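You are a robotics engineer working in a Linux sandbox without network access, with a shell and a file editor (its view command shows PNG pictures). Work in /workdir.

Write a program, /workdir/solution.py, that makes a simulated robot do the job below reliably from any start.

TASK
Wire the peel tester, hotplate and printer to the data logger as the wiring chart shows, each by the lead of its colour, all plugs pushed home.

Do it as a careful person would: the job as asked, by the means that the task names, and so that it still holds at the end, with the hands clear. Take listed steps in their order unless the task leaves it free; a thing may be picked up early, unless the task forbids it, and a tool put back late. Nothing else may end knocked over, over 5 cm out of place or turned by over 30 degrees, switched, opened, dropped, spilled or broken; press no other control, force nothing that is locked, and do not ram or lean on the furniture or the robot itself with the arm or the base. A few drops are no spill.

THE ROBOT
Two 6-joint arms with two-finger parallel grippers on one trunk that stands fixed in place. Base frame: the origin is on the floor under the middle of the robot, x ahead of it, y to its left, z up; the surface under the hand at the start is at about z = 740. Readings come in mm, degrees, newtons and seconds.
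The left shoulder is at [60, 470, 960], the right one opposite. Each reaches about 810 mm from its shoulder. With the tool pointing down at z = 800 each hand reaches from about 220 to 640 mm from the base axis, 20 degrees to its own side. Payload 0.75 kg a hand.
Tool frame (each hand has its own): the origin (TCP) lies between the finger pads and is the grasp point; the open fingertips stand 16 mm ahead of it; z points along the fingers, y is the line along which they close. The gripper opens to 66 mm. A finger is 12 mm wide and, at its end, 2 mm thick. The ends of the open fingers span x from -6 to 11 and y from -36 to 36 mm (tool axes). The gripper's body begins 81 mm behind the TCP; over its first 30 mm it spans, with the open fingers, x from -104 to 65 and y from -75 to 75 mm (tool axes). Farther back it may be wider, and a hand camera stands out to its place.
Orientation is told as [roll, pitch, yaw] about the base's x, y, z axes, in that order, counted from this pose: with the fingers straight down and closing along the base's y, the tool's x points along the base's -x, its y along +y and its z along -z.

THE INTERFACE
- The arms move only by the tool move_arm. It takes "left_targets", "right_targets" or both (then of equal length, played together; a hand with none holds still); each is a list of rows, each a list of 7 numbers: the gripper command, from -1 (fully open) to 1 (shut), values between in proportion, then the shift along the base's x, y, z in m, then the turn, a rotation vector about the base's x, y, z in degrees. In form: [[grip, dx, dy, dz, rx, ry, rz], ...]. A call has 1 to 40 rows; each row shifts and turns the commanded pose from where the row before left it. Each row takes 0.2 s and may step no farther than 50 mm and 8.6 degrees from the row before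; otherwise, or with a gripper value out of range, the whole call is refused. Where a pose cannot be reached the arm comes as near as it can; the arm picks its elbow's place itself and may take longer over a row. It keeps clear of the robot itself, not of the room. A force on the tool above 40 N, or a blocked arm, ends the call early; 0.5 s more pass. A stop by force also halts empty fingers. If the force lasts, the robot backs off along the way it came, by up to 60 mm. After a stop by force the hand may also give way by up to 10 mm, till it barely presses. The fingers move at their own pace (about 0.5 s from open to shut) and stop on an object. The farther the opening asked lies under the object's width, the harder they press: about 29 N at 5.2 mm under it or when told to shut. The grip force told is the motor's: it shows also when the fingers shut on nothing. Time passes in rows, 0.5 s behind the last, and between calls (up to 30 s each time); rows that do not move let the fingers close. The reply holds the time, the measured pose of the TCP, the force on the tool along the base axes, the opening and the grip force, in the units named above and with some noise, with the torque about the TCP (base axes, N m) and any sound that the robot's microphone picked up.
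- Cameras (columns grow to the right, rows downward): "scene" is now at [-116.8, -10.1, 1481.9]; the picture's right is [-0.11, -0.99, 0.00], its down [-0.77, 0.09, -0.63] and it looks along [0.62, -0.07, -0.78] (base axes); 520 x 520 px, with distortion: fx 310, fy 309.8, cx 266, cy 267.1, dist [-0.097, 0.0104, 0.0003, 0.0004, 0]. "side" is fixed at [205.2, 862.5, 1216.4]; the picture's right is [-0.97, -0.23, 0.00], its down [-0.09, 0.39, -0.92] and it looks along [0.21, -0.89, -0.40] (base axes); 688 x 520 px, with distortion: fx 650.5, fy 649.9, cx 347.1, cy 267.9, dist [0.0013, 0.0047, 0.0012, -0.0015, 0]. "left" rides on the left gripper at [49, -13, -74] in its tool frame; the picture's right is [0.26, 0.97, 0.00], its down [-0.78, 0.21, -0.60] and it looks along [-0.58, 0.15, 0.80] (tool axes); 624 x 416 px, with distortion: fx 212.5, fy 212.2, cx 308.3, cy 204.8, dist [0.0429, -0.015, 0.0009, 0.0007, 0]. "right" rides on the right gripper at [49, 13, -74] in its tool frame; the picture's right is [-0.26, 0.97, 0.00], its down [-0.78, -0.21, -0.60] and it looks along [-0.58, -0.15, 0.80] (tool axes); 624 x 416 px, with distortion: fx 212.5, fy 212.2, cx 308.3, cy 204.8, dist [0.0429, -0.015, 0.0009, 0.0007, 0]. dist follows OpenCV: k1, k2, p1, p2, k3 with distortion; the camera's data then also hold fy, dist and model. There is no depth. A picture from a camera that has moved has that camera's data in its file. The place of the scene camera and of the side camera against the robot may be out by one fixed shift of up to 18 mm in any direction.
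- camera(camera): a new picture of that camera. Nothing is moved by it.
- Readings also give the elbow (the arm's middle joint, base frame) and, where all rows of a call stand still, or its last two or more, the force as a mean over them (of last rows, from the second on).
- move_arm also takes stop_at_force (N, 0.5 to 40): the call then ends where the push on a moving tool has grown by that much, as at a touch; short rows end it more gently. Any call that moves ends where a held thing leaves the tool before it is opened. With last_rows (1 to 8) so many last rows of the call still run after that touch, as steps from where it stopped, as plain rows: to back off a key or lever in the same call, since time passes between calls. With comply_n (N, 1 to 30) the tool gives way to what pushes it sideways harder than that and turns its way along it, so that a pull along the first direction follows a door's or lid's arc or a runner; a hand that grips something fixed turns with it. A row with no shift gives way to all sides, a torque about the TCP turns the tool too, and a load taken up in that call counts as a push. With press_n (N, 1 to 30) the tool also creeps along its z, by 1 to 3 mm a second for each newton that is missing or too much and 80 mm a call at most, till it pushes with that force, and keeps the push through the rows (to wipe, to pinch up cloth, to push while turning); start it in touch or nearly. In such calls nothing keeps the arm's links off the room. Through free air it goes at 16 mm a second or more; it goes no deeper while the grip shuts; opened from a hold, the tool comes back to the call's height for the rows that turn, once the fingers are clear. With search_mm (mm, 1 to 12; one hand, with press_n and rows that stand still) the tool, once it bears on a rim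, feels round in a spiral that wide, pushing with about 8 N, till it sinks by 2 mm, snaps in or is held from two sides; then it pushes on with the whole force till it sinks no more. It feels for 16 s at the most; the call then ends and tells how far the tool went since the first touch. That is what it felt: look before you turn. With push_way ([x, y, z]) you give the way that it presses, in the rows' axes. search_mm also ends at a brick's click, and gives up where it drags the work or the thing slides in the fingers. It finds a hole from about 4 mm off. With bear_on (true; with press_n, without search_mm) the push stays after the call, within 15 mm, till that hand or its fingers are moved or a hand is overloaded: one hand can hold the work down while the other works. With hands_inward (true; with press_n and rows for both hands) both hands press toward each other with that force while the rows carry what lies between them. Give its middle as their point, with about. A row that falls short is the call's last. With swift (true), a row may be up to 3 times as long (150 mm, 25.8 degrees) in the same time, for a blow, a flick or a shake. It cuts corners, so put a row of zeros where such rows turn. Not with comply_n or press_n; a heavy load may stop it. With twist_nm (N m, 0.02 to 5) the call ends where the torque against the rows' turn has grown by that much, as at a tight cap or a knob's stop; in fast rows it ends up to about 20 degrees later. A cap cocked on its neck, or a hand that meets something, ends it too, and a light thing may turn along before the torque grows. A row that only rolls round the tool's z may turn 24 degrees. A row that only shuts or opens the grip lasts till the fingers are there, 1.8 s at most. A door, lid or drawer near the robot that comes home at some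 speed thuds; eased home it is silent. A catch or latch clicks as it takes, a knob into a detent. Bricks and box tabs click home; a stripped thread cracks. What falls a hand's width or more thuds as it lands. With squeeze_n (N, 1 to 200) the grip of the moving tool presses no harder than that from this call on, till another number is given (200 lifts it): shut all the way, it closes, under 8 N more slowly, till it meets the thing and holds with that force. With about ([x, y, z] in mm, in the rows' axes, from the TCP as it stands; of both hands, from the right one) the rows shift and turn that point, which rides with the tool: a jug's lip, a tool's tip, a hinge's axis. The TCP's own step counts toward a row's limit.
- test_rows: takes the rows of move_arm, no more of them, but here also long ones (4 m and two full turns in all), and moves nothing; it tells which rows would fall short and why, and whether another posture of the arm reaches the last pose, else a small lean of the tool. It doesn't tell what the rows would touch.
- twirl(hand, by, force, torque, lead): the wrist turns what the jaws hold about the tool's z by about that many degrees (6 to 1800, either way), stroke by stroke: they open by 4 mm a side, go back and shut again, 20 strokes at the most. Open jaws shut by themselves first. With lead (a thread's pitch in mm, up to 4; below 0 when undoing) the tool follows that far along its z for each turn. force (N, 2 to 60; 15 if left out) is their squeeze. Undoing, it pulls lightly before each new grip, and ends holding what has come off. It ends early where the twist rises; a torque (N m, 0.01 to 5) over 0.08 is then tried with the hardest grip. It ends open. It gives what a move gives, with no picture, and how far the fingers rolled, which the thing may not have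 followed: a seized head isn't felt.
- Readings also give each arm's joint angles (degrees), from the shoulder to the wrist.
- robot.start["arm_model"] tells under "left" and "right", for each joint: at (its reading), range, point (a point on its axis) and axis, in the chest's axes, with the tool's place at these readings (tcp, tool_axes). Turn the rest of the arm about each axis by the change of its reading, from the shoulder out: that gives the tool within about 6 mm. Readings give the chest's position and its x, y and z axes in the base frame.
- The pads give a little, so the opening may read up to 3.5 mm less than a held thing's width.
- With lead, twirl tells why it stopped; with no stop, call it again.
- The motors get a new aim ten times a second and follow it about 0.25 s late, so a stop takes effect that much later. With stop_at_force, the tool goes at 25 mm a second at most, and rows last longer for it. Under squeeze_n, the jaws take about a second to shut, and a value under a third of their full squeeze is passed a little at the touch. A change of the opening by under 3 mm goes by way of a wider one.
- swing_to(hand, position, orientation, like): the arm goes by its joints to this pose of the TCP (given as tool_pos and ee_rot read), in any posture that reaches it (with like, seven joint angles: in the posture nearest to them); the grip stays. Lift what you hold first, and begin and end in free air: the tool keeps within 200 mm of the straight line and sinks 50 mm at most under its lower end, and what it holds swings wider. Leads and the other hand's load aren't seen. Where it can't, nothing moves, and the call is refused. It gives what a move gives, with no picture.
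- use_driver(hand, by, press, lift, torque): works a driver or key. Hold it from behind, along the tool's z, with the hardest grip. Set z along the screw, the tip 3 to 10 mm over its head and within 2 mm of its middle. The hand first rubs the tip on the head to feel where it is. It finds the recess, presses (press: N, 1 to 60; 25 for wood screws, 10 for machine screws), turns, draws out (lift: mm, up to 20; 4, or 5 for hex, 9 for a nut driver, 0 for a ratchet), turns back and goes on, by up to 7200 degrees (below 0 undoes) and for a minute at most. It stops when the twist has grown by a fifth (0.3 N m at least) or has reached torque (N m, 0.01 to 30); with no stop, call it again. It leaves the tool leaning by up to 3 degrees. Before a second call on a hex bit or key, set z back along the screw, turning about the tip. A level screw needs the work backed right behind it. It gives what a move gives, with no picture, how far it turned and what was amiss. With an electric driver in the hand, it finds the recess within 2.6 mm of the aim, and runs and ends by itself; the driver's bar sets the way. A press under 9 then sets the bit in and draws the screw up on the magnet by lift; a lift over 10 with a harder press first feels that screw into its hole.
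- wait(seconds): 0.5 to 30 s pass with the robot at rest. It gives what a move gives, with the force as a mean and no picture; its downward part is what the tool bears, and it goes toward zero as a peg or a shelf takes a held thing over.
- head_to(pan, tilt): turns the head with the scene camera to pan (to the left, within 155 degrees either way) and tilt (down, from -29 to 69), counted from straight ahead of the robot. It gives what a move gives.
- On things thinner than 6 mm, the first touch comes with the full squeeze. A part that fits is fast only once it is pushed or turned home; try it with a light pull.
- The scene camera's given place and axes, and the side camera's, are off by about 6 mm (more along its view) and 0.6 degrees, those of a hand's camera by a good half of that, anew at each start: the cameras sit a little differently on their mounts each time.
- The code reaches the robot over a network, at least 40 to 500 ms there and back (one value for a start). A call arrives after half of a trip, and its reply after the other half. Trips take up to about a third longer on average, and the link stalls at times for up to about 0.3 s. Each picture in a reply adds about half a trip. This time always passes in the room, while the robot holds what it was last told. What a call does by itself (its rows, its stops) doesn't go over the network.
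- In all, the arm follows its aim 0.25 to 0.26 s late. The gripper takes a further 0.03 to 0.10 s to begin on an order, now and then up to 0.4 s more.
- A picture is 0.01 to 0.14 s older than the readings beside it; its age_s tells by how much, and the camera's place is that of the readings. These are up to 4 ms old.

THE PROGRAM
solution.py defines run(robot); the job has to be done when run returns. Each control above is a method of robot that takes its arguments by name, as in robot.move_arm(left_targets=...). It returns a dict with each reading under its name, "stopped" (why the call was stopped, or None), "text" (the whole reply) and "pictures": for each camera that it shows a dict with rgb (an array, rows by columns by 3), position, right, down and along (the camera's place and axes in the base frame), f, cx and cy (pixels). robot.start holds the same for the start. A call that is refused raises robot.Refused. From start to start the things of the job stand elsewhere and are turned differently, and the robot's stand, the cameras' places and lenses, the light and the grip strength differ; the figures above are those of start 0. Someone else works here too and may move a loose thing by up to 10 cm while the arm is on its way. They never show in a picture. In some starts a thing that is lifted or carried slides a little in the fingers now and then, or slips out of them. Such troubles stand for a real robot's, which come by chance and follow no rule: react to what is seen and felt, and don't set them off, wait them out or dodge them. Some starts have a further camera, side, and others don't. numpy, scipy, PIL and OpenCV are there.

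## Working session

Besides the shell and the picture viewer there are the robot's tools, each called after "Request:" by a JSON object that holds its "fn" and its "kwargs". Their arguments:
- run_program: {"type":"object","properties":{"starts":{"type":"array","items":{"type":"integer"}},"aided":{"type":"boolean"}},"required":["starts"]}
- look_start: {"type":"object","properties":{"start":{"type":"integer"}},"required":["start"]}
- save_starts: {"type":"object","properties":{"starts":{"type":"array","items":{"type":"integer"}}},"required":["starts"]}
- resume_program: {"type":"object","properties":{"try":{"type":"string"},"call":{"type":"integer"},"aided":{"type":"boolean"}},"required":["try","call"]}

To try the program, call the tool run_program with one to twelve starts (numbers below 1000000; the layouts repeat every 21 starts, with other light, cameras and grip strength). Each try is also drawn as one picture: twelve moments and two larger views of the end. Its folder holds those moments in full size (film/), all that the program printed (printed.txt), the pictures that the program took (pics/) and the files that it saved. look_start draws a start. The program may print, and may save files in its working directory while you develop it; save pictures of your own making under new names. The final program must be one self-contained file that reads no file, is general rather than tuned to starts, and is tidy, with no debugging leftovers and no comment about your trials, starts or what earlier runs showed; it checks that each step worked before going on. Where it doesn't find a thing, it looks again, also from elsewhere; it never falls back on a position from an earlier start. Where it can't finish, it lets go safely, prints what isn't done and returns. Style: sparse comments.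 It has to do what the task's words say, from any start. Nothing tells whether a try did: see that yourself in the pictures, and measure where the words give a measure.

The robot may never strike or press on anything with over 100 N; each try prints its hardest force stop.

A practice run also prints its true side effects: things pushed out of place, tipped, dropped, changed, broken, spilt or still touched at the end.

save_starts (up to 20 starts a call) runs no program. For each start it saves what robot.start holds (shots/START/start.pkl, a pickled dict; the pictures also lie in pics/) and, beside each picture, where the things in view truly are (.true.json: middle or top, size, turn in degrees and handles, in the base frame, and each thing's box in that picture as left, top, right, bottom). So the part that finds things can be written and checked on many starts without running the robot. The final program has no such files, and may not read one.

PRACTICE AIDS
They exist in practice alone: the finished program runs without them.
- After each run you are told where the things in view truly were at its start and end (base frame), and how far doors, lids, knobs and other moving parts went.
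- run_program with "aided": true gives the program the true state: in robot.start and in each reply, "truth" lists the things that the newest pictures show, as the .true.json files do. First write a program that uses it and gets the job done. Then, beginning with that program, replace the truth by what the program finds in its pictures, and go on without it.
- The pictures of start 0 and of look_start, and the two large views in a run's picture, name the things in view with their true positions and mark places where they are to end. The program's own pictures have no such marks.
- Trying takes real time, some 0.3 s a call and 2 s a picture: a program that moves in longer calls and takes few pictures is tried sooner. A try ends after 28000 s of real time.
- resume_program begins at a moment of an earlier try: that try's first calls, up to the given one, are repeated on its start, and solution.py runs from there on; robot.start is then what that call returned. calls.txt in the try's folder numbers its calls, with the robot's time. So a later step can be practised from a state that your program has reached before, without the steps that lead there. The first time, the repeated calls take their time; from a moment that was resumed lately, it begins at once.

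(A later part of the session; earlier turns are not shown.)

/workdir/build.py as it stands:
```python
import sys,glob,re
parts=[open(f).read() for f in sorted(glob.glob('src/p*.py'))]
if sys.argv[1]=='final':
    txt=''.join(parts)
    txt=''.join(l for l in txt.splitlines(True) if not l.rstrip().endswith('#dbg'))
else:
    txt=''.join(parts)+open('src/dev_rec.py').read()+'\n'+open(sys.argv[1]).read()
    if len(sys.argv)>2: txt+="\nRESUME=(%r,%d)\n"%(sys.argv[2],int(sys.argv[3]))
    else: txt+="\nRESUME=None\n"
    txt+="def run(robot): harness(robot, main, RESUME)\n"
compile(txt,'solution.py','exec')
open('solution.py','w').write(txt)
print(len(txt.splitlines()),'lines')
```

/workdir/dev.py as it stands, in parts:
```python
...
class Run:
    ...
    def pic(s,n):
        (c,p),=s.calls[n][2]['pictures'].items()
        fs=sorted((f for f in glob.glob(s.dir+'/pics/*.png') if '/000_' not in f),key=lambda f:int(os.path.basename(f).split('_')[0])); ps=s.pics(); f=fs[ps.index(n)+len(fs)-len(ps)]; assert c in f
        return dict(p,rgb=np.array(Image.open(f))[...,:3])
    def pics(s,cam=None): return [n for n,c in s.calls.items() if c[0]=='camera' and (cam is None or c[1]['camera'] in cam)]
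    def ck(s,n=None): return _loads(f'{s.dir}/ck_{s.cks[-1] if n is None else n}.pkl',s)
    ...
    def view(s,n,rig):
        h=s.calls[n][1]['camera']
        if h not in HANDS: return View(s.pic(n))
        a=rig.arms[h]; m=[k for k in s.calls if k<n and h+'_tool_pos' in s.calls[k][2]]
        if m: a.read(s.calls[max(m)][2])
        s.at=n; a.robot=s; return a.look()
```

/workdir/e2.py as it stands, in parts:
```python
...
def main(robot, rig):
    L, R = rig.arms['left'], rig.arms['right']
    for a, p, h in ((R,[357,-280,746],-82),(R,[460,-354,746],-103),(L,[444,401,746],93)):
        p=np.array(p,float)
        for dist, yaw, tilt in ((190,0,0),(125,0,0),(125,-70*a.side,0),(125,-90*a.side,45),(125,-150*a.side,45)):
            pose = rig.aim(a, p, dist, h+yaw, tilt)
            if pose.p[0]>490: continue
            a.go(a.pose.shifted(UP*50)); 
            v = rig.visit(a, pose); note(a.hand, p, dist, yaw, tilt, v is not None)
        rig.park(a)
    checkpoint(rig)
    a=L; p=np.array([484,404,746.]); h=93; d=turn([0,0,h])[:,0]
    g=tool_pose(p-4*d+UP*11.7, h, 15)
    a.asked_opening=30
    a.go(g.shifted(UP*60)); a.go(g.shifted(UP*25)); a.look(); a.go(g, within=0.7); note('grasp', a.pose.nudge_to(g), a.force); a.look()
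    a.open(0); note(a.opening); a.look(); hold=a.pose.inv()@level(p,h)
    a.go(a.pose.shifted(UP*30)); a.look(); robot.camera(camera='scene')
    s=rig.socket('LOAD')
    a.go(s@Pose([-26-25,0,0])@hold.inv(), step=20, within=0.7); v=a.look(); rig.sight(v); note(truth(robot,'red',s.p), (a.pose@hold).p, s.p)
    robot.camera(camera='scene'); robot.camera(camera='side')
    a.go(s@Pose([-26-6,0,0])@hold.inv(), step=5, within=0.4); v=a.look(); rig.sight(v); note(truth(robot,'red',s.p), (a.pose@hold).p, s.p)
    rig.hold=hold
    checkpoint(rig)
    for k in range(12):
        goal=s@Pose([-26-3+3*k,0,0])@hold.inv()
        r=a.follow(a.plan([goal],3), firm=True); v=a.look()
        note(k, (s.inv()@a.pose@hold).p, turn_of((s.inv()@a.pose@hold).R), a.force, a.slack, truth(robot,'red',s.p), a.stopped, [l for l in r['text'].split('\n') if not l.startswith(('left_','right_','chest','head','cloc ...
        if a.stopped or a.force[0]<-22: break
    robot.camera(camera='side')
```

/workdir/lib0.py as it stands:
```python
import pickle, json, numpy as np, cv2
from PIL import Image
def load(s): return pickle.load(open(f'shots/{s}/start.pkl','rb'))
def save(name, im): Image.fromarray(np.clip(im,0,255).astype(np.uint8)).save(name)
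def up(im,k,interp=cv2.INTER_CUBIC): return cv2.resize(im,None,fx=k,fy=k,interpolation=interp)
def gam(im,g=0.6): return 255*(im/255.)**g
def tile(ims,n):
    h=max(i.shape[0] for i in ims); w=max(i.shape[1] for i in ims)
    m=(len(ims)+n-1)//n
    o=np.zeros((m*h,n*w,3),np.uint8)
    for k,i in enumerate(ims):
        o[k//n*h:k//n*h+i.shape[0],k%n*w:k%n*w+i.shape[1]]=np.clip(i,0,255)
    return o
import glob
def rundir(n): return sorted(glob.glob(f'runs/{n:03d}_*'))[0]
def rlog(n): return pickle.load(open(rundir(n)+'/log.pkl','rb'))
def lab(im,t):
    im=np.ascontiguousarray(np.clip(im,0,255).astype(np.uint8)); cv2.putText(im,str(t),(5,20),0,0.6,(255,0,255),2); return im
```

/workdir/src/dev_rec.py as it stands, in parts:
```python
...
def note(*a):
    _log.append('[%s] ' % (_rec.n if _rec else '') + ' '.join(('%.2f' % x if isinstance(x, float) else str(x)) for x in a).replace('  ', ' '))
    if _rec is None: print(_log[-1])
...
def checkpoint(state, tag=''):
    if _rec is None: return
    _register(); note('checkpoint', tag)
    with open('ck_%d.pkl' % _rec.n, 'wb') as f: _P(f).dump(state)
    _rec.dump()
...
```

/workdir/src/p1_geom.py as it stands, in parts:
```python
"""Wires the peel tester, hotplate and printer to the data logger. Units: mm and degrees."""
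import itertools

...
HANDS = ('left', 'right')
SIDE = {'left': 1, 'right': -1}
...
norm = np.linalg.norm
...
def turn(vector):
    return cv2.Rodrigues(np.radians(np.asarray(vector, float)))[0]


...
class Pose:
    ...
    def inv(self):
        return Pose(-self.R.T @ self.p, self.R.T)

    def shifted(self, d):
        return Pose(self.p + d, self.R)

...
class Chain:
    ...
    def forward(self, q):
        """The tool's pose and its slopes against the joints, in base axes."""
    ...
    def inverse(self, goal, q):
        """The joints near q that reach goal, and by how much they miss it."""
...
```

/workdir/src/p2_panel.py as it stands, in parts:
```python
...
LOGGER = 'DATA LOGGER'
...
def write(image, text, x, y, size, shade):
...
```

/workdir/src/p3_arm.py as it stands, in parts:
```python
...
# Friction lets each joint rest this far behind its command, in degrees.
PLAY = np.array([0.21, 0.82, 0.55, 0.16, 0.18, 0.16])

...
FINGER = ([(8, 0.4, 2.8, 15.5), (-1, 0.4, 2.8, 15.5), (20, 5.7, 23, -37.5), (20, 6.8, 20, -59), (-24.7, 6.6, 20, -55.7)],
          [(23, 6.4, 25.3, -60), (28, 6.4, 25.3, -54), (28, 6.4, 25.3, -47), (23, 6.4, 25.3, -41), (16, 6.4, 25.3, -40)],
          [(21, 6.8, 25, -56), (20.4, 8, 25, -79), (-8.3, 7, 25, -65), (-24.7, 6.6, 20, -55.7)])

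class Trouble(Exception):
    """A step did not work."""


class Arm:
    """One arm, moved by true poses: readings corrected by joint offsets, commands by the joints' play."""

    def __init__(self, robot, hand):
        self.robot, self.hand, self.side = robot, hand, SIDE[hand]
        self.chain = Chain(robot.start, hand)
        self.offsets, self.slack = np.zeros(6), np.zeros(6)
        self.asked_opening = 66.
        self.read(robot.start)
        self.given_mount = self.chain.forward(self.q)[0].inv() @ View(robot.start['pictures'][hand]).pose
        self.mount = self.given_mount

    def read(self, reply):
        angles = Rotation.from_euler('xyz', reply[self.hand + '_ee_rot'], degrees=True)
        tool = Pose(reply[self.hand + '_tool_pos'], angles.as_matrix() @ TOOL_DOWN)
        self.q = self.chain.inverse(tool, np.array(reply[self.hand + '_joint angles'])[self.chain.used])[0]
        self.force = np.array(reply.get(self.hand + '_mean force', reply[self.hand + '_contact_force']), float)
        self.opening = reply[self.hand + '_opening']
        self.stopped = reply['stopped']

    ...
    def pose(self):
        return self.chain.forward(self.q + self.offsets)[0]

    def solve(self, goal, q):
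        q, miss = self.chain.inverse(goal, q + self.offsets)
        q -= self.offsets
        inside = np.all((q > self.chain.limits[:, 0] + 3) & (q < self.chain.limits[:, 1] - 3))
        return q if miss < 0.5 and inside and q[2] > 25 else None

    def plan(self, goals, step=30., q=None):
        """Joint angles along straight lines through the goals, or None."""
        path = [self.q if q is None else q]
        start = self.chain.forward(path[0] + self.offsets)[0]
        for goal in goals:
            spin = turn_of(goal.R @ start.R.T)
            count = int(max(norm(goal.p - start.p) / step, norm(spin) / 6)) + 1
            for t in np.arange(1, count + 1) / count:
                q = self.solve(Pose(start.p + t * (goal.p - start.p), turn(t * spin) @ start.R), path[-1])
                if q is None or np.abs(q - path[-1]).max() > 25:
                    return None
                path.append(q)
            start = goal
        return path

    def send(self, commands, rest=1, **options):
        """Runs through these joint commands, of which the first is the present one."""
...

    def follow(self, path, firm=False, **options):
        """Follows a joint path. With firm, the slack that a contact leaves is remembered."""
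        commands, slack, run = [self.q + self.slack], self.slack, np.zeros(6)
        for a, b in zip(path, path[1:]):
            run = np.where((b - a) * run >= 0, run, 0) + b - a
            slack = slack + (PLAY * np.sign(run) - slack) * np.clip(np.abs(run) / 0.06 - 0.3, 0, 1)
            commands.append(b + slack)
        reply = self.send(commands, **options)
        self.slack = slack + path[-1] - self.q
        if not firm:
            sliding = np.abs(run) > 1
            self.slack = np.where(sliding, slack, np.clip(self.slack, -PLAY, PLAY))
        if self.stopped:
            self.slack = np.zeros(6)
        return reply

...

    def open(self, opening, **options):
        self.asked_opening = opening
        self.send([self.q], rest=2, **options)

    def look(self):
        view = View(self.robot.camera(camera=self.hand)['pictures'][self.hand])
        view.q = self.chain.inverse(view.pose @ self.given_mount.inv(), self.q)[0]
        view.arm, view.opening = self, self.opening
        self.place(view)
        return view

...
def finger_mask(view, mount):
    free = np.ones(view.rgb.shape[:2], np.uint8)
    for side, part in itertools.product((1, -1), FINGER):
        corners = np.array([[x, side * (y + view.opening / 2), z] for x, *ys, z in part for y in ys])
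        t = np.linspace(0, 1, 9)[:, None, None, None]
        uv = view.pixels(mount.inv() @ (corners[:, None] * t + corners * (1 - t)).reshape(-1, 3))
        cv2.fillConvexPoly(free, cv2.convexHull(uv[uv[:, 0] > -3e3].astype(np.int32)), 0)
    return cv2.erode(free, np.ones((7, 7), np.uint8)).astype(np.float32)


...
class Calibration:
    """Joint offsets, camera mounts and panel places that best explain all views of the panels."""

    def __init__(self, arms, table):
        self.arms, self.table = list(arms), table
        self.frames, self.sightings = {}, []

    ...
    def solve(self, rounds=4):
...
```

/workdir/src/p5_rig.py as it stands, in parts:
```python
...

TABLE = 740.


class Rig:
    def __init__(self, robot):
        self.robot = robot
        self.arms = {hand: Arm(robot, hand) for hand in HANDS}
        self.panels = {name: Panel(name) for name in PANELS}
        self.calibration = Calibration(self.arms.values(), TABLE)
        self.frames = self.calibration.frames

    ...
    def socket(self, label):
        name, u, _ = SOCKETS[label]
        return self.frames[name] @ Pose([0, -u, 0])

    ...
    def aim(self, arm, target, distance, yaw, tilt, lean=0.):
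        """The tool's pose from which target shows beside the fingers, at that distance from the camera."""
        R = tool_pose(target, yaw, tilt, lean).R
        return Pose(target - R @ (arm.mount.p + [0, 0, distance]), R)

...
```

View /workdir/v/a.png

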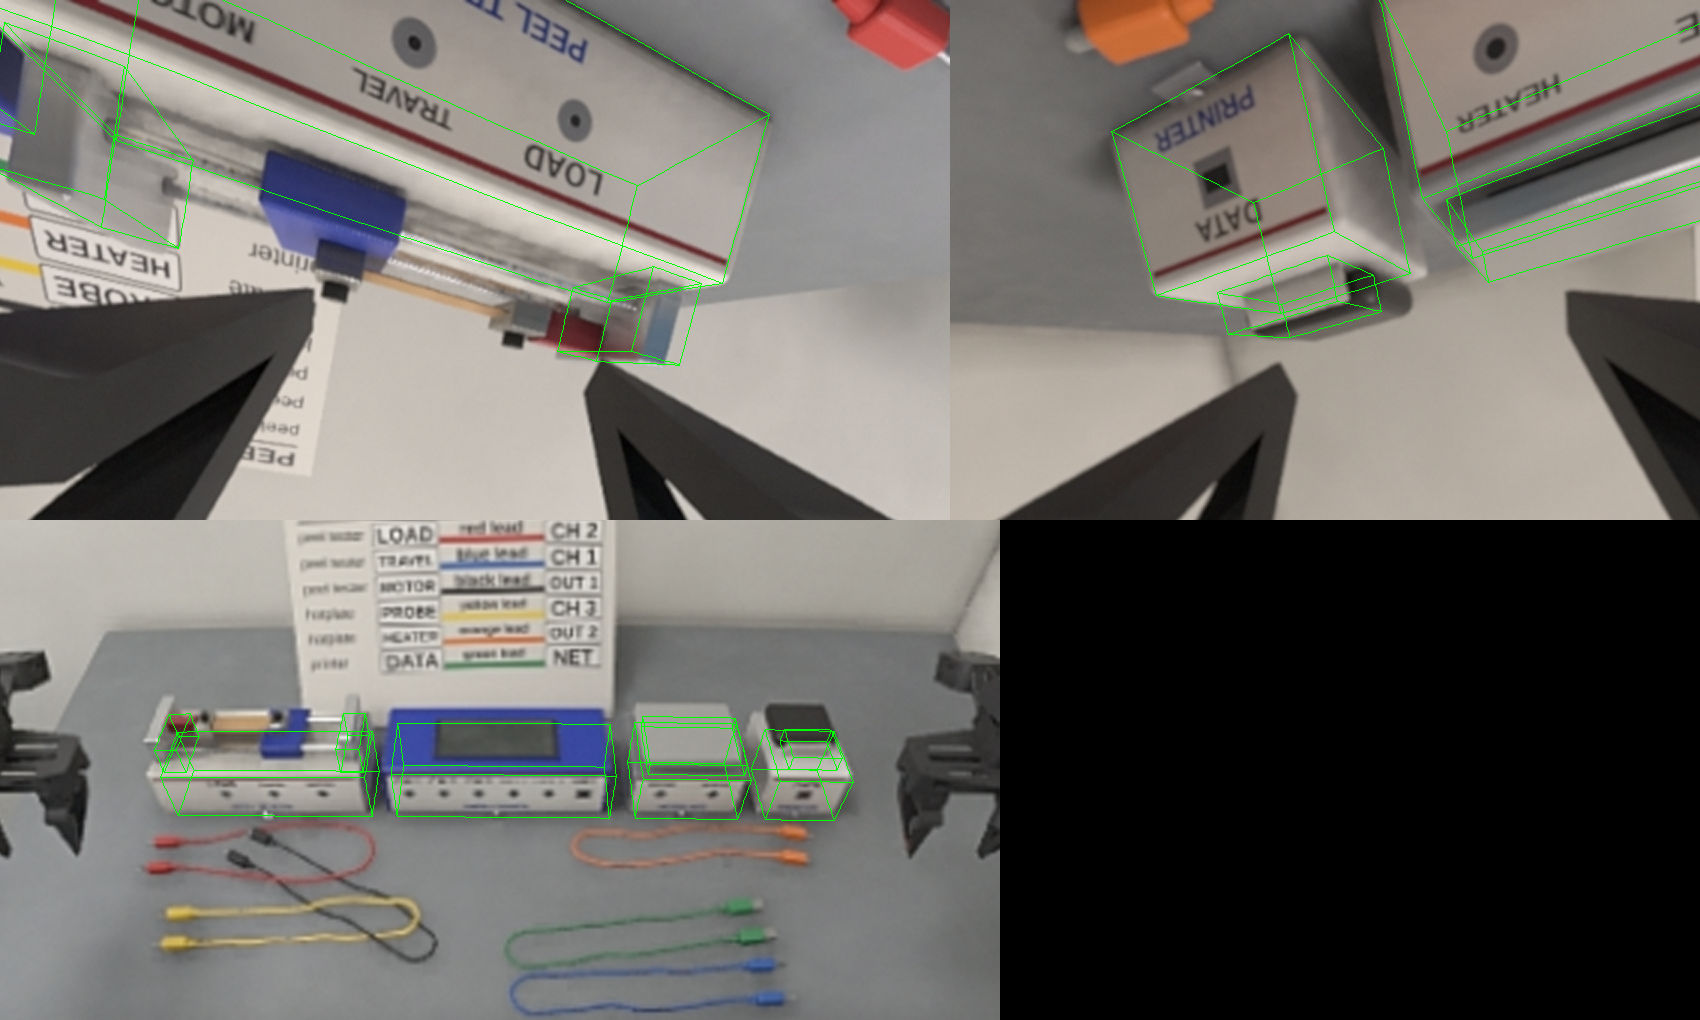

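```bash
cd /workdir; python3 - <<'E'
s=open('src/p3_arm.py').read()
s=s.replace('''

class Trouble''','''
# Boxes, as spans in x, y and z: the gripper's body in the tool's axes, the instruments in their panels' axes.
GRIPPER = ((-32, 32, -75, 75, -111, -81), (30, 68, -35, 35, -111, -68), (-104, -32, -35, 35, -111, -85))
CASINGS = {'PEEL TESTER': ((0, 130, -125, 125, -35, 35), (10, 130, -123, 123, 35, 80)),
           LOGGER: ((0, 130, -133, 133, -35, 41), (125, 250, -200, 200, -35, 260)),
           'HOTPLATE': ((0, 130, -66, 66, -35, 35), (8, 130, -60, 60, 35, 56)),
           'PRINTER': ((0, 130, -46, 46, -35, 35), (18, 130, -38, 38, 35, 64))}


def hand_points(opening):
    t = np.linspace(0, 1, 7)[:, None, None, None]
    parts = [finger_corners(part, side, opening) for part in FINGER for side in (1, -1)]
    parts += [np.array(list(itertools.product(b[:2], b[2:4], b[4:5])), float) for b in GRIPPER]
    return np.unique(np.concatenate([(p[:, None] * t + p * (1 - t)).reshape(-1, 3) for p in parts]).round(), axis=0)


def finger_corners(part, side, opening):
    return np.array([[x, side * (y + opening / 2), z] for x, *ys, z in part for y in ys])


def clearance(points, frames):
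    """Least distance from the points to the instruments."""
    gap = np.inf
    for name, frame in frames.items():
        local = frame.inv() @ points
        for box in np.array(CASINGS[name]):
            gap = min(gap, np.maximum(box[::2] - local, local - box[1::2]).max(1).min())
    return gap


class Trouble''',1)
s=s.replace("corners = np.array([[x, side * (y + view.opening / 2), z] for x, *ys, z in part for y in ys])","corners = finger_corners(part, side, view.opening)")
s=s.replace("""    def __init__(self, robot, hand):
        self.robot, self.hand, self.side = robot, hand, SIDE[hand]""","""    def __init__(self, robot, hand, frames):
        self.robot, self.hand, self.side, self.frames = robot, hand, SIDE[hand], frames""")
s=s.replace('''    def plan(self, goals, step=30., q=None):
        """Joint angles along straight lines through the goals, or None."""
        path = [self.q if q is None else q]
        start = self.chain.forward(path[0] + self.offsets)[0]
''','''    def plan(self, goals, step=30., q=None, opening=None, margin=3.):
        """Joint angles along straight lines through the goals, or None."""
        path = [self.q if q is None else q]
        start = self.chain.forward(path[0] + self.offsets)[0]
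        hand = hand_points(round(max(self.opening, self.asked_opening) if opening is None else opening))
        margin = min(margin, clearance(start @ hand, self.frames) - 0.5)
''')
s=s.replace('''                q = self.solve(Pose(start.p + t * (goal.p - start.p), turn(t * spin) @ start.R), path[-1])
                if q is None or np.abs(q - path[-1]).max() > 25:''','''                pose = Pose(start.p + t * (goal.p - start.p), turn(t * spin) @ start.R)
                q = self.solve(pose, path[-1])
                if q is None or np.abs(q - path[-1]).max() > 25 or clearance(pose @ hand, self.frames) < margin:''')
s=s.replace("def hand_points(","@functools.lru_cache\ndef hand_points(")
s=s.replace("""    def __init__(self, arms, table):
        self.arms, self.table = list(arms), table
        self.frames, self.sightings = {}, []""","""    def __init__(self, arms, frames):
        self.arms, self.frames, self.sightings = list(arms), frames, []""").replace("self.table","TABLE")
open('src/p3_arm.py','w').write(s)
s=open('src/p1_geom.py').read()
s=s.replace("import itertools","import functools\nimport itertools").replace("UP = np","TABLE = 740.\nUP = np",1)
open('src/p1_geom.py','w').write(s)
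s=open('src/p5_rig.py').read()
s=s.replace("TABLE = 740.\n\n\n","").replace("""        self.arms = {hand: Arm(robot, hand) for hand in HANDS}
""","""        self.frames = {}
        self.arms = {hand: Arm(robot, hand, self.frames) for hand in HANDS}
""").replace("""Calibration(self.arms.values(), TABLE)
        self.frames = self.calibration.frames""","Calibration(self.arms.values(), self.frames)")
s=s.replace("return Pose(target - R @ (arm.mount.p + [0, 0, distance]), R)","return Pose(target - R @ (arm.mount.p + distance * np.array([-0.2, -0.05 * arm.side, 0.98])), R)")
open('src/p5_rig.py','w').write(s)
s=open('e2.py').read()
a=s.index("    for a, p, h in"); b=s.index("    a=L;")
s=s[:a]+"    for a in (L,R): a.frames=rig.frames\n"+s[b:]
s=s.replace("[484,404,746.]","[444,401,746.]")
open('e2.py','w').write(s)
E
python3 build.py e2.py 006_start1 70
```

```text
739 lines
```

Request:
{"fn": "resume_program", "kwargs": {"try": "006_start1", "call": 70, "aided": true}}

```text
start 1: the program ran to its end; ended at 130 s after 42 calls; force stops 0; side effects: lg red lead a is still touched; picture: runs/008_start1/film.png
truly, at the start (base frame, mm): red lead middle [470.0, 255.0, 744.0]; red plug middle [444.0, 401.0, 746.0], turned 3.0 degrees; red plug middle [484.0, 404.0, 746.0], turned 3.0 degrees; blue lead middle [286.0, -138.0, 742.0]; blue plug middle [273.0, -289.0, 746.0], turned -177.0 degrees; blue plug middle [313.0, -287.0, 746.0], turned -177.0 degrees; black lead middle [398.0, 169.0, 743.0]; black plug middle [457.0, 306.0, 746.0], turned -29.0 degrees; black plug middle [492.0, 285.0, 746.0], turned -28.0 degrees; yellow lead middle [369.0, 207.0, 744.0]; yellow plug middle [339.0, 355.0, 746.0], turned 4.0 degrees; yellow plug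 middle [378.0, 359.0, 746.0], turned 4.0 degrees; orange lead middle [484.0, -212.0, 742.0]; orange plug middle [460.0, -354.0, 746.0], turned 167.0 degrees; orange plug middle [499.0, -363.0, 746.0], turned 167.0 degrees; green lead middle [350.0, -131.0, 742.0]
truly, at the end (base frame, mm): red lead middle [461.0, 256.0, 750.0]; red plug middle [521.0, 330.0, 776.0], turned -89.0 degrees; red plug middle [484.0, 404.0, 746.0], turned 4.0 degrees; blue lead middle [286.0, -138.0, 742.0]; blue plug middle [273.0, -289.0, 746.0], turned -177.0 degrees; blue plug middle [313.0, -287.0, 746.0], turned -177.0 degrees; black lead middle [398.0, 169.0, 743.0]; black plug middle [457.0, 306.0, 746.0], turned -29.0 degrees; black plug middle [492.0, 285.0, 746.0], turned -28.0 degrees; yellow lead middle [369.0, 207.0, 744.0]; yellow plug middle [339.0, 355.0, 746.0], turned 4.0 degrees; yellow plug middle [378.0, 359.0, 746.0], turned 4.0 degrees; orange lead middle [484.0, -212.0, 742.0]; orange plug middle [460.0, -354.0, 746.0], turned 167.0 degrees; orange plug middle [499.0, -363.0, 746.0], turned 167.0 degrees; green lead middle [350.0, -131.0, 742.0]
Traceback (most recent call last):
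  File "solution.py", line 706, in harness
    if resume: main(r, _loads('/workdir/runs/%s/ck_%d.pkl' % resume, r))
               ~~~~^^^^^^^^^^^^^^^^^^^^^^^^^^^^^^^^^^^^^^^^^^^^^^^^^^^^^
  File "solution.py", line 733, in main
    r=a.follow(a.plan([goal],3), firm=True); v=a.look()
  File "solution.py", line 463, in follow
    for a, b in zip(path, path[1:]):
                          ~~~~^^^^
TypeError: 'NoneType' object is not subscriptable
```

```bash
cd /workdir; head -24 runs/008_start1/log.txt | sed 's/array//g'; python3 -c "
exec(open('dev.py').read())
R=Run('008'); ps=R.pics(); print(ps,R.cks)
H=[lab(gam(up(R.pic(i)['rgb'][90:250,230:390],2.5),.8),i) for i in R.pics(HANDS)[1:]]
S=[lab(gam(up(R.pic(i)['rgb'][200:340,90:290],3),.8),i) for i in R.pics(['scene'])]
save('v/a.png',np.vstack([tile(H[:12],4),np.pad(tile(S,2),((0,0),(0,400),(0,0)))]))
"
```

```text
[76] grasp [ 0.07 -0.27 0.16 0.17 -0.01 -0.05] [-0.3 -0.7 -2.7]
[78] 11.20
[88]  sight PEEL TESTER 4 [-0.28 -0.27 0.04 -0.16 0.41 -0.41]
[88] (([482., 328., 776.]), 0.0, 90) [488.15 327.09 774.96] [539.19 327.08 774.98]
[96]  sight PEEL TESTER 6 [-0.16 0.21 -0.14 -0.05 0.33 -0.09]
[96] (([503., 328., 778.]), 0.0, 91) [510.16 326.71 776.81] [539.19 327.08 774.98]
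[96] checkpoint 
[98] 0 [-28.04 -0.17  0.91] [ 0.07 -0.31 -0.23] [-2.6 1.3 2. ] [-0.11 0.91 -0.56 0.1  0.37 0.15] (([505., 329., 777.]), 0.0, 90) None ["left joints allow a turn about the tool's z of: [200.0, -140.0]"]
[100] 1 [-24.91  0.86 -0.17] [-0.02 -0.41 0.15] [-4.2 1.  0.3] [-0.12 0.83 -0.72 0.54 0.71 -0.57] (([508., 330., 776.]), 0.0, 91) None ["left joints allow a turn about the tool's z of: [200.0, -140.0]"]
[102] 2 [-21.68  0.79 -0.17] [-0.11 -0.42 0.33] [-3.2 1.3 1.1] [-0.07 0.81 -0.68 0.46 0.72 -0.67] (([511., 330., 776.]), 0.0, 91) None ["left joints allow a turn about the tool's z of: [200.0, -140.0]"]
[104] 3 [-19.99  1.03 -0.4 ] [-0.02 -0.31 0.45] [-5.7 2.  3. ] [-0.06 0.9 -0.9  0.62 0.68 -0.98] (([512., 330., 776.]), 0.0, 91) None ["left joints allow a turn about the tool's z of: [200.0, -140.0]"]
[106] 4 [-18.7  0.76 -0.44] [-0.02 -0.12 0.26] [-9.3 2.4 3.7] [-0.23 1.05 -1.15 0.43 0.63 -0.69] (([514., 330., 776.]), 0.0, 90) None ["left joints allow a turn about the tool's z of: [200.0, -140.0]"]
[108] 5 [-15.68  0.99 -0.24] [-0.02 -0.13 0.36] [-8.8 2.5 4.3] [-0.21 1.08 -1.16 0.47 0.6 -0.8 ] (([517., 330., 776.]), 0.0, 90) None ["left joints allow a turn about the tool's z of: [200.0, -140.0]"]
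[110] 6 [-13.91  0.85 -0.31] [0.06 0.18 0.49] [-12.4  3.8  7. ] [-0.29 1.11 -1.14 0.42 0.23 -0.93] (([518., 330., 776.]), 1.0, 90) None ["left joints allow a turn about the tool's z of: [200.0, -140.0]"]
[112] 7 [-11.4  0.88 -0.24] [0.16 0.28 0.41] [-11.5  3.2  5.8] [-0.32 1.14 -1.16 0.47 0.09 -0.91] (([521., 330., 776.]), 1.0, 90) None ["left joints allow a turn about the tool's z of: [200.0, -140.0]"]
[112] Traceback (most recent call last):
 File "solution.py", line 706, in harness
  if resume: main(r, _loads('/workdir/runs/%s/ck_%d.pkl' % resume, r))
        ~~~~^^^^^^^^^^^^^^^^^^^^^^^^^^^^^^^^^^^^^^^^^^^^^^^^^^^^^
 File "solution.py", line 733, in main
  r=a.follow(a.plan([goal],3), firm=True); v=a.look()
 File "solution.py", line 463, in follow
  for a, b in zip(path, path[1:]):
             ~~~~^^^^
[73, 77, 79, 81, 82, 88, 89, 90, 96, 98, 100, 102, 104, 106, 108, 110, 112] [96]
```

View /workdir/v/a.png

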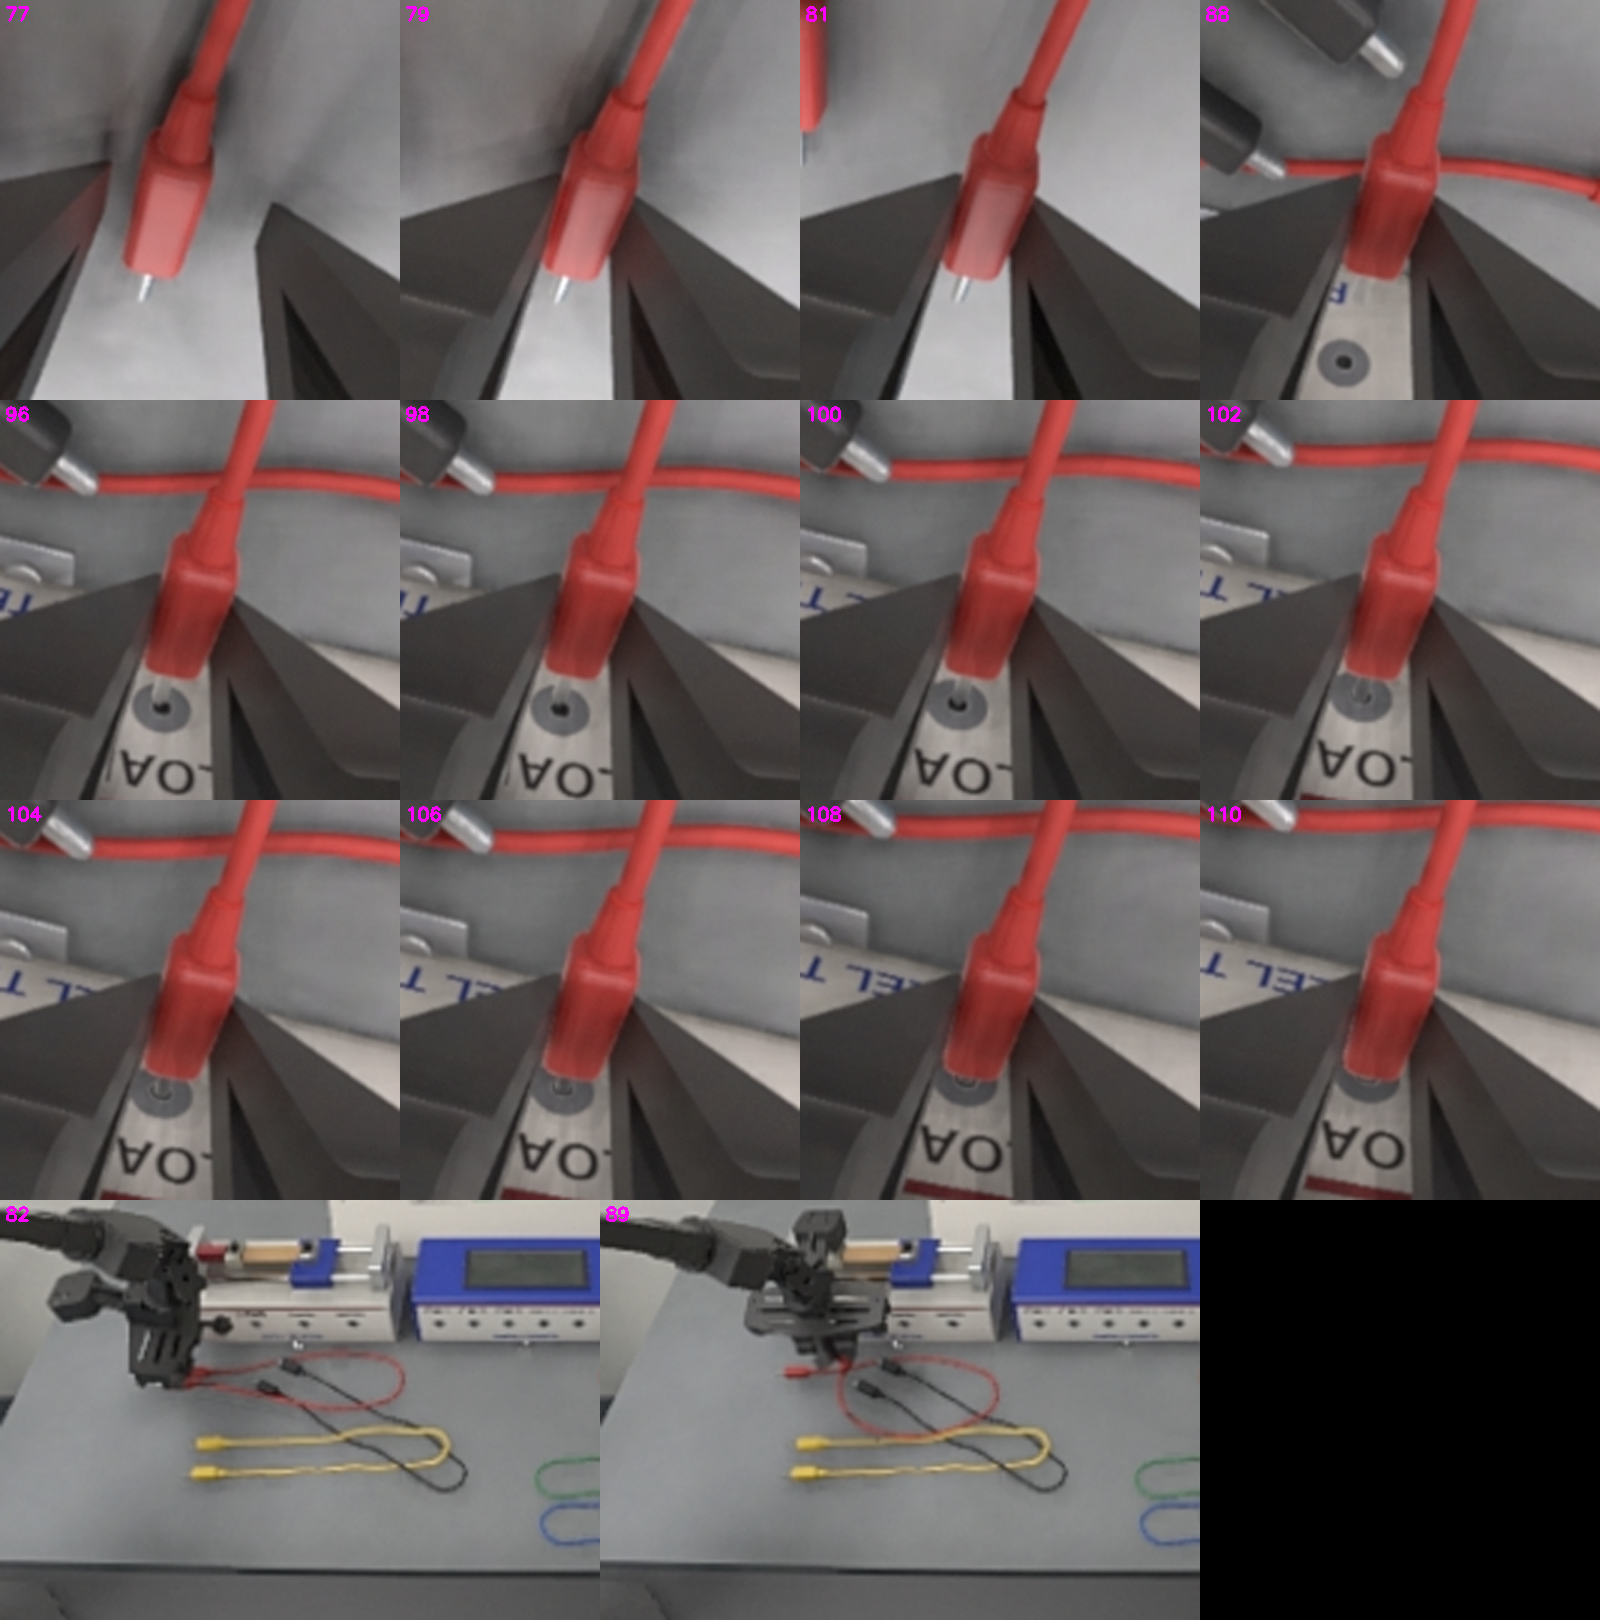

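```bash
cd /workdir; cat > fr2.py <<'E'
exec(open('dev.py').read())
import sys
R=Run(sys.argv[1]); rig=R.ck(); h=sys.argv[2]; a=rig.arms[h]; C=None
for n in range(int(sys.argv[3]),int(sys.argv[4])+1):
    c=R.calls[n]
    if c[0]=='move_arm' and h+'_targets' in c[1]:
        q0=a.q; a.read(c[2]); rows=np.array(c[1][h+'_targets'])
        if C is None: C=a.chain.forward(a.q)[0]; qc=a.q; continue
        for r in rows: C=Pose(C.p+1000*r[1:4],turn(r[4:])@C.R)
        q1=a.chain.inverse(C,a.q)[0]
        print(n,len(rows),'dcmd',q1-qc,'dq',a.q-q0,'lag',q1-a.q,a.pose.p,a.force); qc=q1
E
python3 fr2.py 008 left 71 112 | sed 's/  */ /g'
```

```text
72 3 dcmd [-0.67 3.82 2.08 -0.33 -6.45 0.88] dq [-0.68 3.79 1.25 -0.2 -5.85 0.62] lag [ 0.01 0.02 0.83 -0.14 -0.61 0.26] [441.72 397.54 781.56] [ 0.8 -0.6 2.1]
74 2 dcmd [ 0.01 3.55 -1. -1.16 -3.6 1.8 ] dq [-0. 3.19 -0.17 -1.15 -4.05 1.75] lag [ 0.02 0.38 0. -0.15 -0.15 0.31] [446.52 395.9 759.13] [-0.7 0.4 1.3]
75 2 dcmd [ 0.01 0.35 -0.13 0.05 0.87 0.01] dq [-0.03 0.51 -0.13 -0.08 0.62 0.41] lag [ 0.06 0.23 0. -0.02 0.1 -0.09] [444.01 397.65 756.44] [-3.1 0.3 1. ]
76 2 dcmd [ 0.21 -1.64 -0.02 0.29 -0.35 -0.39] dq [ 0.02 -0.14 -0.08 0.26 0.08 -0.59] lag [ 0.25 -1.27 0.06 0.01 -0.33 0.11] [444.42 396.76 757.55] [-0.3 -0.7 -2.7]
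78 2 dcmd [ 0. 0. -0. -0. 0. 0.] dq [ 0.02 0.01 -0.26 0.01 0.18 0.04] lag [ 0.23 -1.29 0.32 -0. -0.51 0.07] [445.63 396.36 758.35] [-0.17 -0.15 -0.49]
80 3 dcmd [ 0. -4.18 -0.21 1.33 4.45 -1.99] dq [ 0. -4.21 0.11 0.92 3.95 -1.58] lag [ 0.23 -1.26 0.01 0.41 -0.01 -0.35] [444.87 397.13 788.07] [ 0.6 0.7 -3.1]
83 17 dcmd [ 3.06 0.8 1.79 7.25 -21.55 -93.59] dq [ 3.07 -0.17 1.21 8.7 -20.39 -94.6 ] lag [ 0.22 -0.28 0.59 -1.04 -1.17 0.65] [483.36 326.17 783.65] [-3.2 0.4 1.3]
84 2 dcmd [ 0.43 -1.63 1.95 -1.72 -1.2 1.32] dq [-0. -0.24 1.36 -0.61 -1.35 0.22] lag [ 0.65 -1.67 1.17 -2.16 -1.01 1.76] [479.4 328.13 780.7 ] [ 4.4 -1.1 -2.2]
85 2 dcmd [ 0.16 -0.57 -1.11 -0.7 0.51 0.66] dq [ 0.05 -0.52 -0.62 -0.82 0.57 0.64] lag [ 0.76 -1.72 0.69 -2.03 -1.07 1.78] [483.97 327.81 787.22] [-0.1 -1. -2.8]
86 2 dcmd [ 0.12 -0.06 1.09 0.3 -0.43 0.06] dq [ 0.11 -0.19 0.34 0.49 -0.22 -0.29] lag [ 0.77 -1.59 1.44 -2.21 -1.29 2.14] [482.18 326.56 787.23] [ 4.4 -1.3 -2.8]
87 2 dcmd [-0.01 1.64 -1.08 -0.38 -0.24 0.34] dq [ 0.04 0.02 -0.1 -0.37 -0.27 0.25] lag [ 0.72 0.03 0.46 -2.23 -1.26 2.23] [483.75 326.11 787.76] [-3.1 1.8 0.5]
91 5 dcmd [-1.38 2.33 -4.51 1.59 2.33 -2.49] dq [-1.03 2.54 -4.69 1.24 2.24 -1.85] lag [ 0.37 -0.17 0.63 -1.87 -1.17 1.59] [502.64 326.69 786.71] [-3.6 0.6 0.8]
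92 2 dcmd [ 0.36 -1.81 1.18 -0.53 -0.47 -0.02] dq [ 0.01 -0.28 0.43 -0.13 -0.34 -0.55] lag [ 0.72 -1.69 1.38 -2.28 -1.3 2.12] [501.72 326.98 787.33] [ 4.6 -1.6 -3. ]
93 2 dcmd [ 0.06 1.63 -1.08 -0.03 0.35 0.47] dq [ 0.22 0.39 -0.58 -0.75 0.34 1.3 ] lag [ 0.56 -0.45 0.89 -1.56 -1.29 1.29] [503.48 326.07 786.7 ] [-3.7 1.7 1.2]
94 2 dcmd [-0.41 -1.64 1.08 0.71 -0.36 -0.81] dq [-0.14 -0.12 0.45 0.86 -0.18 -1.01] lag [ 0.28 -1.96 1.52 -1.71 -1.48 1.48] [501.03 326.39 785.6 ] [ 5.6 -2. -3. ]
95 2 dcmd [-0.03 -0.15 -1.11 -0.34 0.19 0.32] dq [-0.16 -0.13 -0.63 0.11 0.07 -0.21] lag [ 0.4 -1.99 1.04 -2.15 -1.36 2.02] [505.64 325.88 789.46] [-0.4 0. -3.8]
97 2 dcmd [-0.02 1.98 -0.7 -0.08 0.52 0.08] dq [ 0.01 0.27 -0.29 -0.38 0.15 0.13] lag [ 0.37 -0.28 0.63 -1.85 -0.99 1.97] [506.63 326.23 788.54] [-2.6 1.3 2. ]
99 2 dcmd [-0.27 0.38 -0.73 0.52 0.31 -0.66] dq [-0.25 0.46 -0.58 0.04 -0. 0.1 ] lag [ 0.35 -0.37 0.49 -1.36 -0.68 1.2 ] [509.75 327.23 787.45] [-4.2 1. 0.3]
101 2 dcmd [-0.1 0.39 -0.74 0.17 0.33 -0.31] dq [-0.15 0.41 -0.79 0.22 0.33 -0.17] lag [ 0.41 -0.39 0.53 -1.42 -0.68 1.07] [512.98 327.15 787.45] [-3.2 1.3 1.1]
103 2 dcmd [-0.06 0.39 -0.74 0.17 0.33 -0.31] dq [-0.07 0.29 -0.54 -0.02 0.38 0.02] lag [ 0.41 -0.3 0.33 -1.23 -0.73 0.73] [514.7 327.34 787.22] [-5.7 2. 3. ]
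105 3 dcmd [-0.25 0.39 -0.75 0.17 0.33 -0.31] dq [-0.08 0.24 -0.51 0.33 0.4 -0.56] lag [ 0.24 -0.15 0.09 -1.39 -0.8 0.98] [516.03 327.07 787.21] [-9.3 2.4 3.7]
107 3 dcmd [-0.13 0.39 -0.75 0.16 0.34 -0.3 ] dq [-0.14 0.36 -0.76 0.1 0.38 -0.16] lag [ 0.25 -0.12 0.09 -1.33 -0.85 0.84] [519.05 327.28 787.4 ] [-8.8 2.5 4.3]
109 3 dcmd [-0.13 0.39 -0.76 0.16 0.34 -0.3 ] dq [-0.05 0.37 -0.78 0.18 0.72 -0.14] lag [ 0.17 -0.1 0.11 -1.35 -1.23 0.68] [520.89 327.09 787.35] [-12.4 3.8 7. ]
111 3 dcmd [-0.13 0.4 -0.77 0.16 0.35 -0.29] dq [-0.09 0.37 -0.76 0.08 0.5 -0.29] lag [ 0.13 -0.07 0.11 -1.27 -1.39 0.67] [523.41 327.09 787.43] [-11.5 3.2 5.8]
```

```bash
cd /workdir; python3 - <<'E'
s=open('src/p3_arm.py').read()
a=s.index("    def follow("); b=s.index("    def open(")
s=s[:a]+'''    def check(self):
        if self.stopped:
            self.slack = np.zeros(6)
            raise Trouble('the %s arm was stopped: %s' % (self.hand, self.stopped))

    def go(self, *goals, step=30., margin=3., **options):
        path = self.plan(goals, step, margin=margin)
        if path is None:
            raise Trouble('the %s arm cannot go there' % self.hand)
        commands, run = [self.q + self.slack], np.zeros(6)
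        for a, b in zip(path, path[1:]):
            run = np.where((b - a) * run >= 0, run, 0) + b - a
            self.slack = self.slack + (PLAY * np.sign(run) - self.slack) * np.clip(np.abs(run) / 0.1 - 0.3, 0, 1)
            commands.append(b + self.slack)
        self.send(commands, **options)
        self.check()

    def line_up(self, goal, way, back=8.):
        """Backs off and comes to goal along way with every joint sliding, which repeats exactly."""
        end = self.solve(goal, self.q)
        start = self.solve(goal.shifted(-back * way), self.q)
        if end is None or start is None:
            raise Trouble('the %s arm cannot go there' % self.hand)
        sense = np.where(end >= start, 1, -1)
        start = end - sense * np.maximum(np.abs(end - start), 0.25)
        commands = [self.q + self.slack, start - sense * PLAY]
        self.slack = sense * PLAY
        self.send(commands + [start + t * (end - start) + self.slack for t in (0.1, 0.5, 0.8, 1)])
        self.check()
        return goal.p - self.pose.p

    def glide(self, shift, step=3., rest=1):
        """Shifts the command in a straight line, whatever resists."""
        count = int(norm(shift) / step) + 1
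        grip = float(np.clip(1 - self.asked_opening / 33, -1, 1))
        rows = [[grip] + (shift / count / 1000).tolist() + [0.] * 3] * count + [[grip] + [0.] * 6] * rest
        command = self.chain.forward(self.q + self.slack)[0].shifted(shift)
        reply = self.robot.move_arm(**{self.hand + '_targets': rows})
        self.read(reply)
        self.slack = self.chain.inverse(command, self.q)[0] - self.q
        self.check()
        return reply

'''+s[b:]
s=s.replace("PLAY = np.array([0.21, 0.82, 0.55, 0.16, 0.18, 0.16])","PLAY = np.array([0.2, 0.75, 0.45, 0.16, 0.18, 0.16])")
open('src/p3_arm.py','w').write(s)
E
cat > e3.py <<'E'
def truth(robot, name, near):
    T=[t for t in robot.truth if t['name']==name+' plug']
    t=min(T,key=lambda t:norm(np.array(t['centre'])-near)); return np.array(t['centre'],float), t['yaw']+90, t['tilt']
def extra(r): return [l for l in r['text'].split('\n') if not l.startswith(('left_','right_','chest','head','clock','left joints','right joints'))]
def main(robot, rig):
    a=rig.arms['left']; s=rig.socket('LOAD'); hold=rig.hold@Pose([-4.3-26+26,0,0]); way=s.R[:,0]
    tip=rig.hold@Pose([21.7,-0.85,0.25])
    at=lambda: (s.inv()@a.pose@tip).p
    for dy,dz in ((0,0),(1.2,0),(-1.2,0),(0,1.2),(0,-1.2),(2.2,0),(-2.2,0),(0,2.2),(0,-2.2),(3.2,0),(0,3.2),(0,0)):
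        goal=s@Pose([-4,dy,dz])@tip.inv(); E=[]
        for k in range(3):
            e=a.line_up(goal,way); E.append(e)
            if k and norm(e[1:])<0.3: break
        note('try',dy,dz,*E)
        a.glide(5*way); p1=at(); f1=a.force
        r=a.glide(6*way); 
        note('   ',p1,f1,at(),a.force,extra(r)); v=a.look(); note('   ',truth(robot,'red',s.p))
        if (dy,dz)==(0,0) and robot.n>120: break
        a.glide(-24*way,6)
    checkpoint(rig)
    for k in range(9):
        r=a.glide(2.5*way); v=a.look(); note(at(),a.force,a.opening,extra(r),truth(robot,'red',s.p))
        if a.force[0]<-30: break
    for k in range(14):
        r=a.glide(-2.5*way); note(at(),a.force,extra(r))
    a.look(); note(truth(robot,'red',s.p))
E
python3 build.py e3.py 008_start1 96
```

```text
756 lines
```

Request:
{"fn": "resume_program", "kwargs": {"try": "008_start1", "call": 96, "aided": true}}

```text
start 1: the program ran to its end; ended at 258 s after 114 calls; force stops 0; side effects: lg red lead a is still touched; picture: runs/009_start1/film.png
truly, at the start (base frame, mm): red lead middle [470.0, 255.0, 744.0]; red plug middle [444.0, 401.0, 746.0], turned 3.0 degrees; red plug middle [484.0, 404.0, 746.0], turned 3.0 degrees; blue lead middle [286.0, -138.0, 742.0]; blue plug middle [273.0, -289.0, 746.0], turned -177.0 degrees; blue plug middle [313.0, -287.0, 746.0], turned -177.0 degrees; black lead middle [398.0, 169.0, 743.0]; black plug middle [457.0, 306.0, 746.0], turned -29.0 degrees; black plug middle [492.0, 285.0, 746.0], turned -28.0 degrees; yellow lead middle [369.0, 207.0, 744.0]; yellow plug middle [339.0, 355.0, 746.0], turned 4.0 degrees; yellow plug middle [378.0, 359.0, 746.0], turned 4.0 degrees; orange lead middle [484.0, -212.0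, 742.0]; orange plug middle [460.0, -354.0, 746.0], turned 167.0 degrees; orange plug middle [499.0, -363.0, 746.0], turned 167.0 degrees; green lead middle [350.0, -131.0, 742.0]
truly, at the end (base frame, mm): red lead middle [454.0, 257.0, 747.0]; red plug middle [502.0, 332.0, 770.0], turned -91.0 degrees; red plug middle [484.0, 404.0, 746.0], turned 5.0 degrees; blue lead middle [286.0, -138.0, 742.0]; blue plug middle [273.0, -289.0, 746.0], turned -177.0 degrees; blue plug middle [313.0, -287.0, 746.0], turned -177.0 degrees; black lead middle [398.0, 169.0, 743.0]; black plug middle [458.0, 306.0, 746.0], turned -30.0 degrees; black plug middle [492.0, 285.0, 746.0], turned -28.0 degrees; yellow lead middle [369.0, 207.0, 744.0]; yellow plug middle [339.0, 355.0, 746.0], turned 4.0 degrees; yellow plug middle [378.0, 359.0, 746.0], turned 4.0 degrees; orange lead middle [484.0, -212.0, 742.0]; orange plug middle [460.0, -354.0, 746.0], turned 167.0 degrees; orange plug middle [499.0, -363.0, 746.0], turned 167.0 degrees; green lead middle [350.0, -131.0, 742.0]
```

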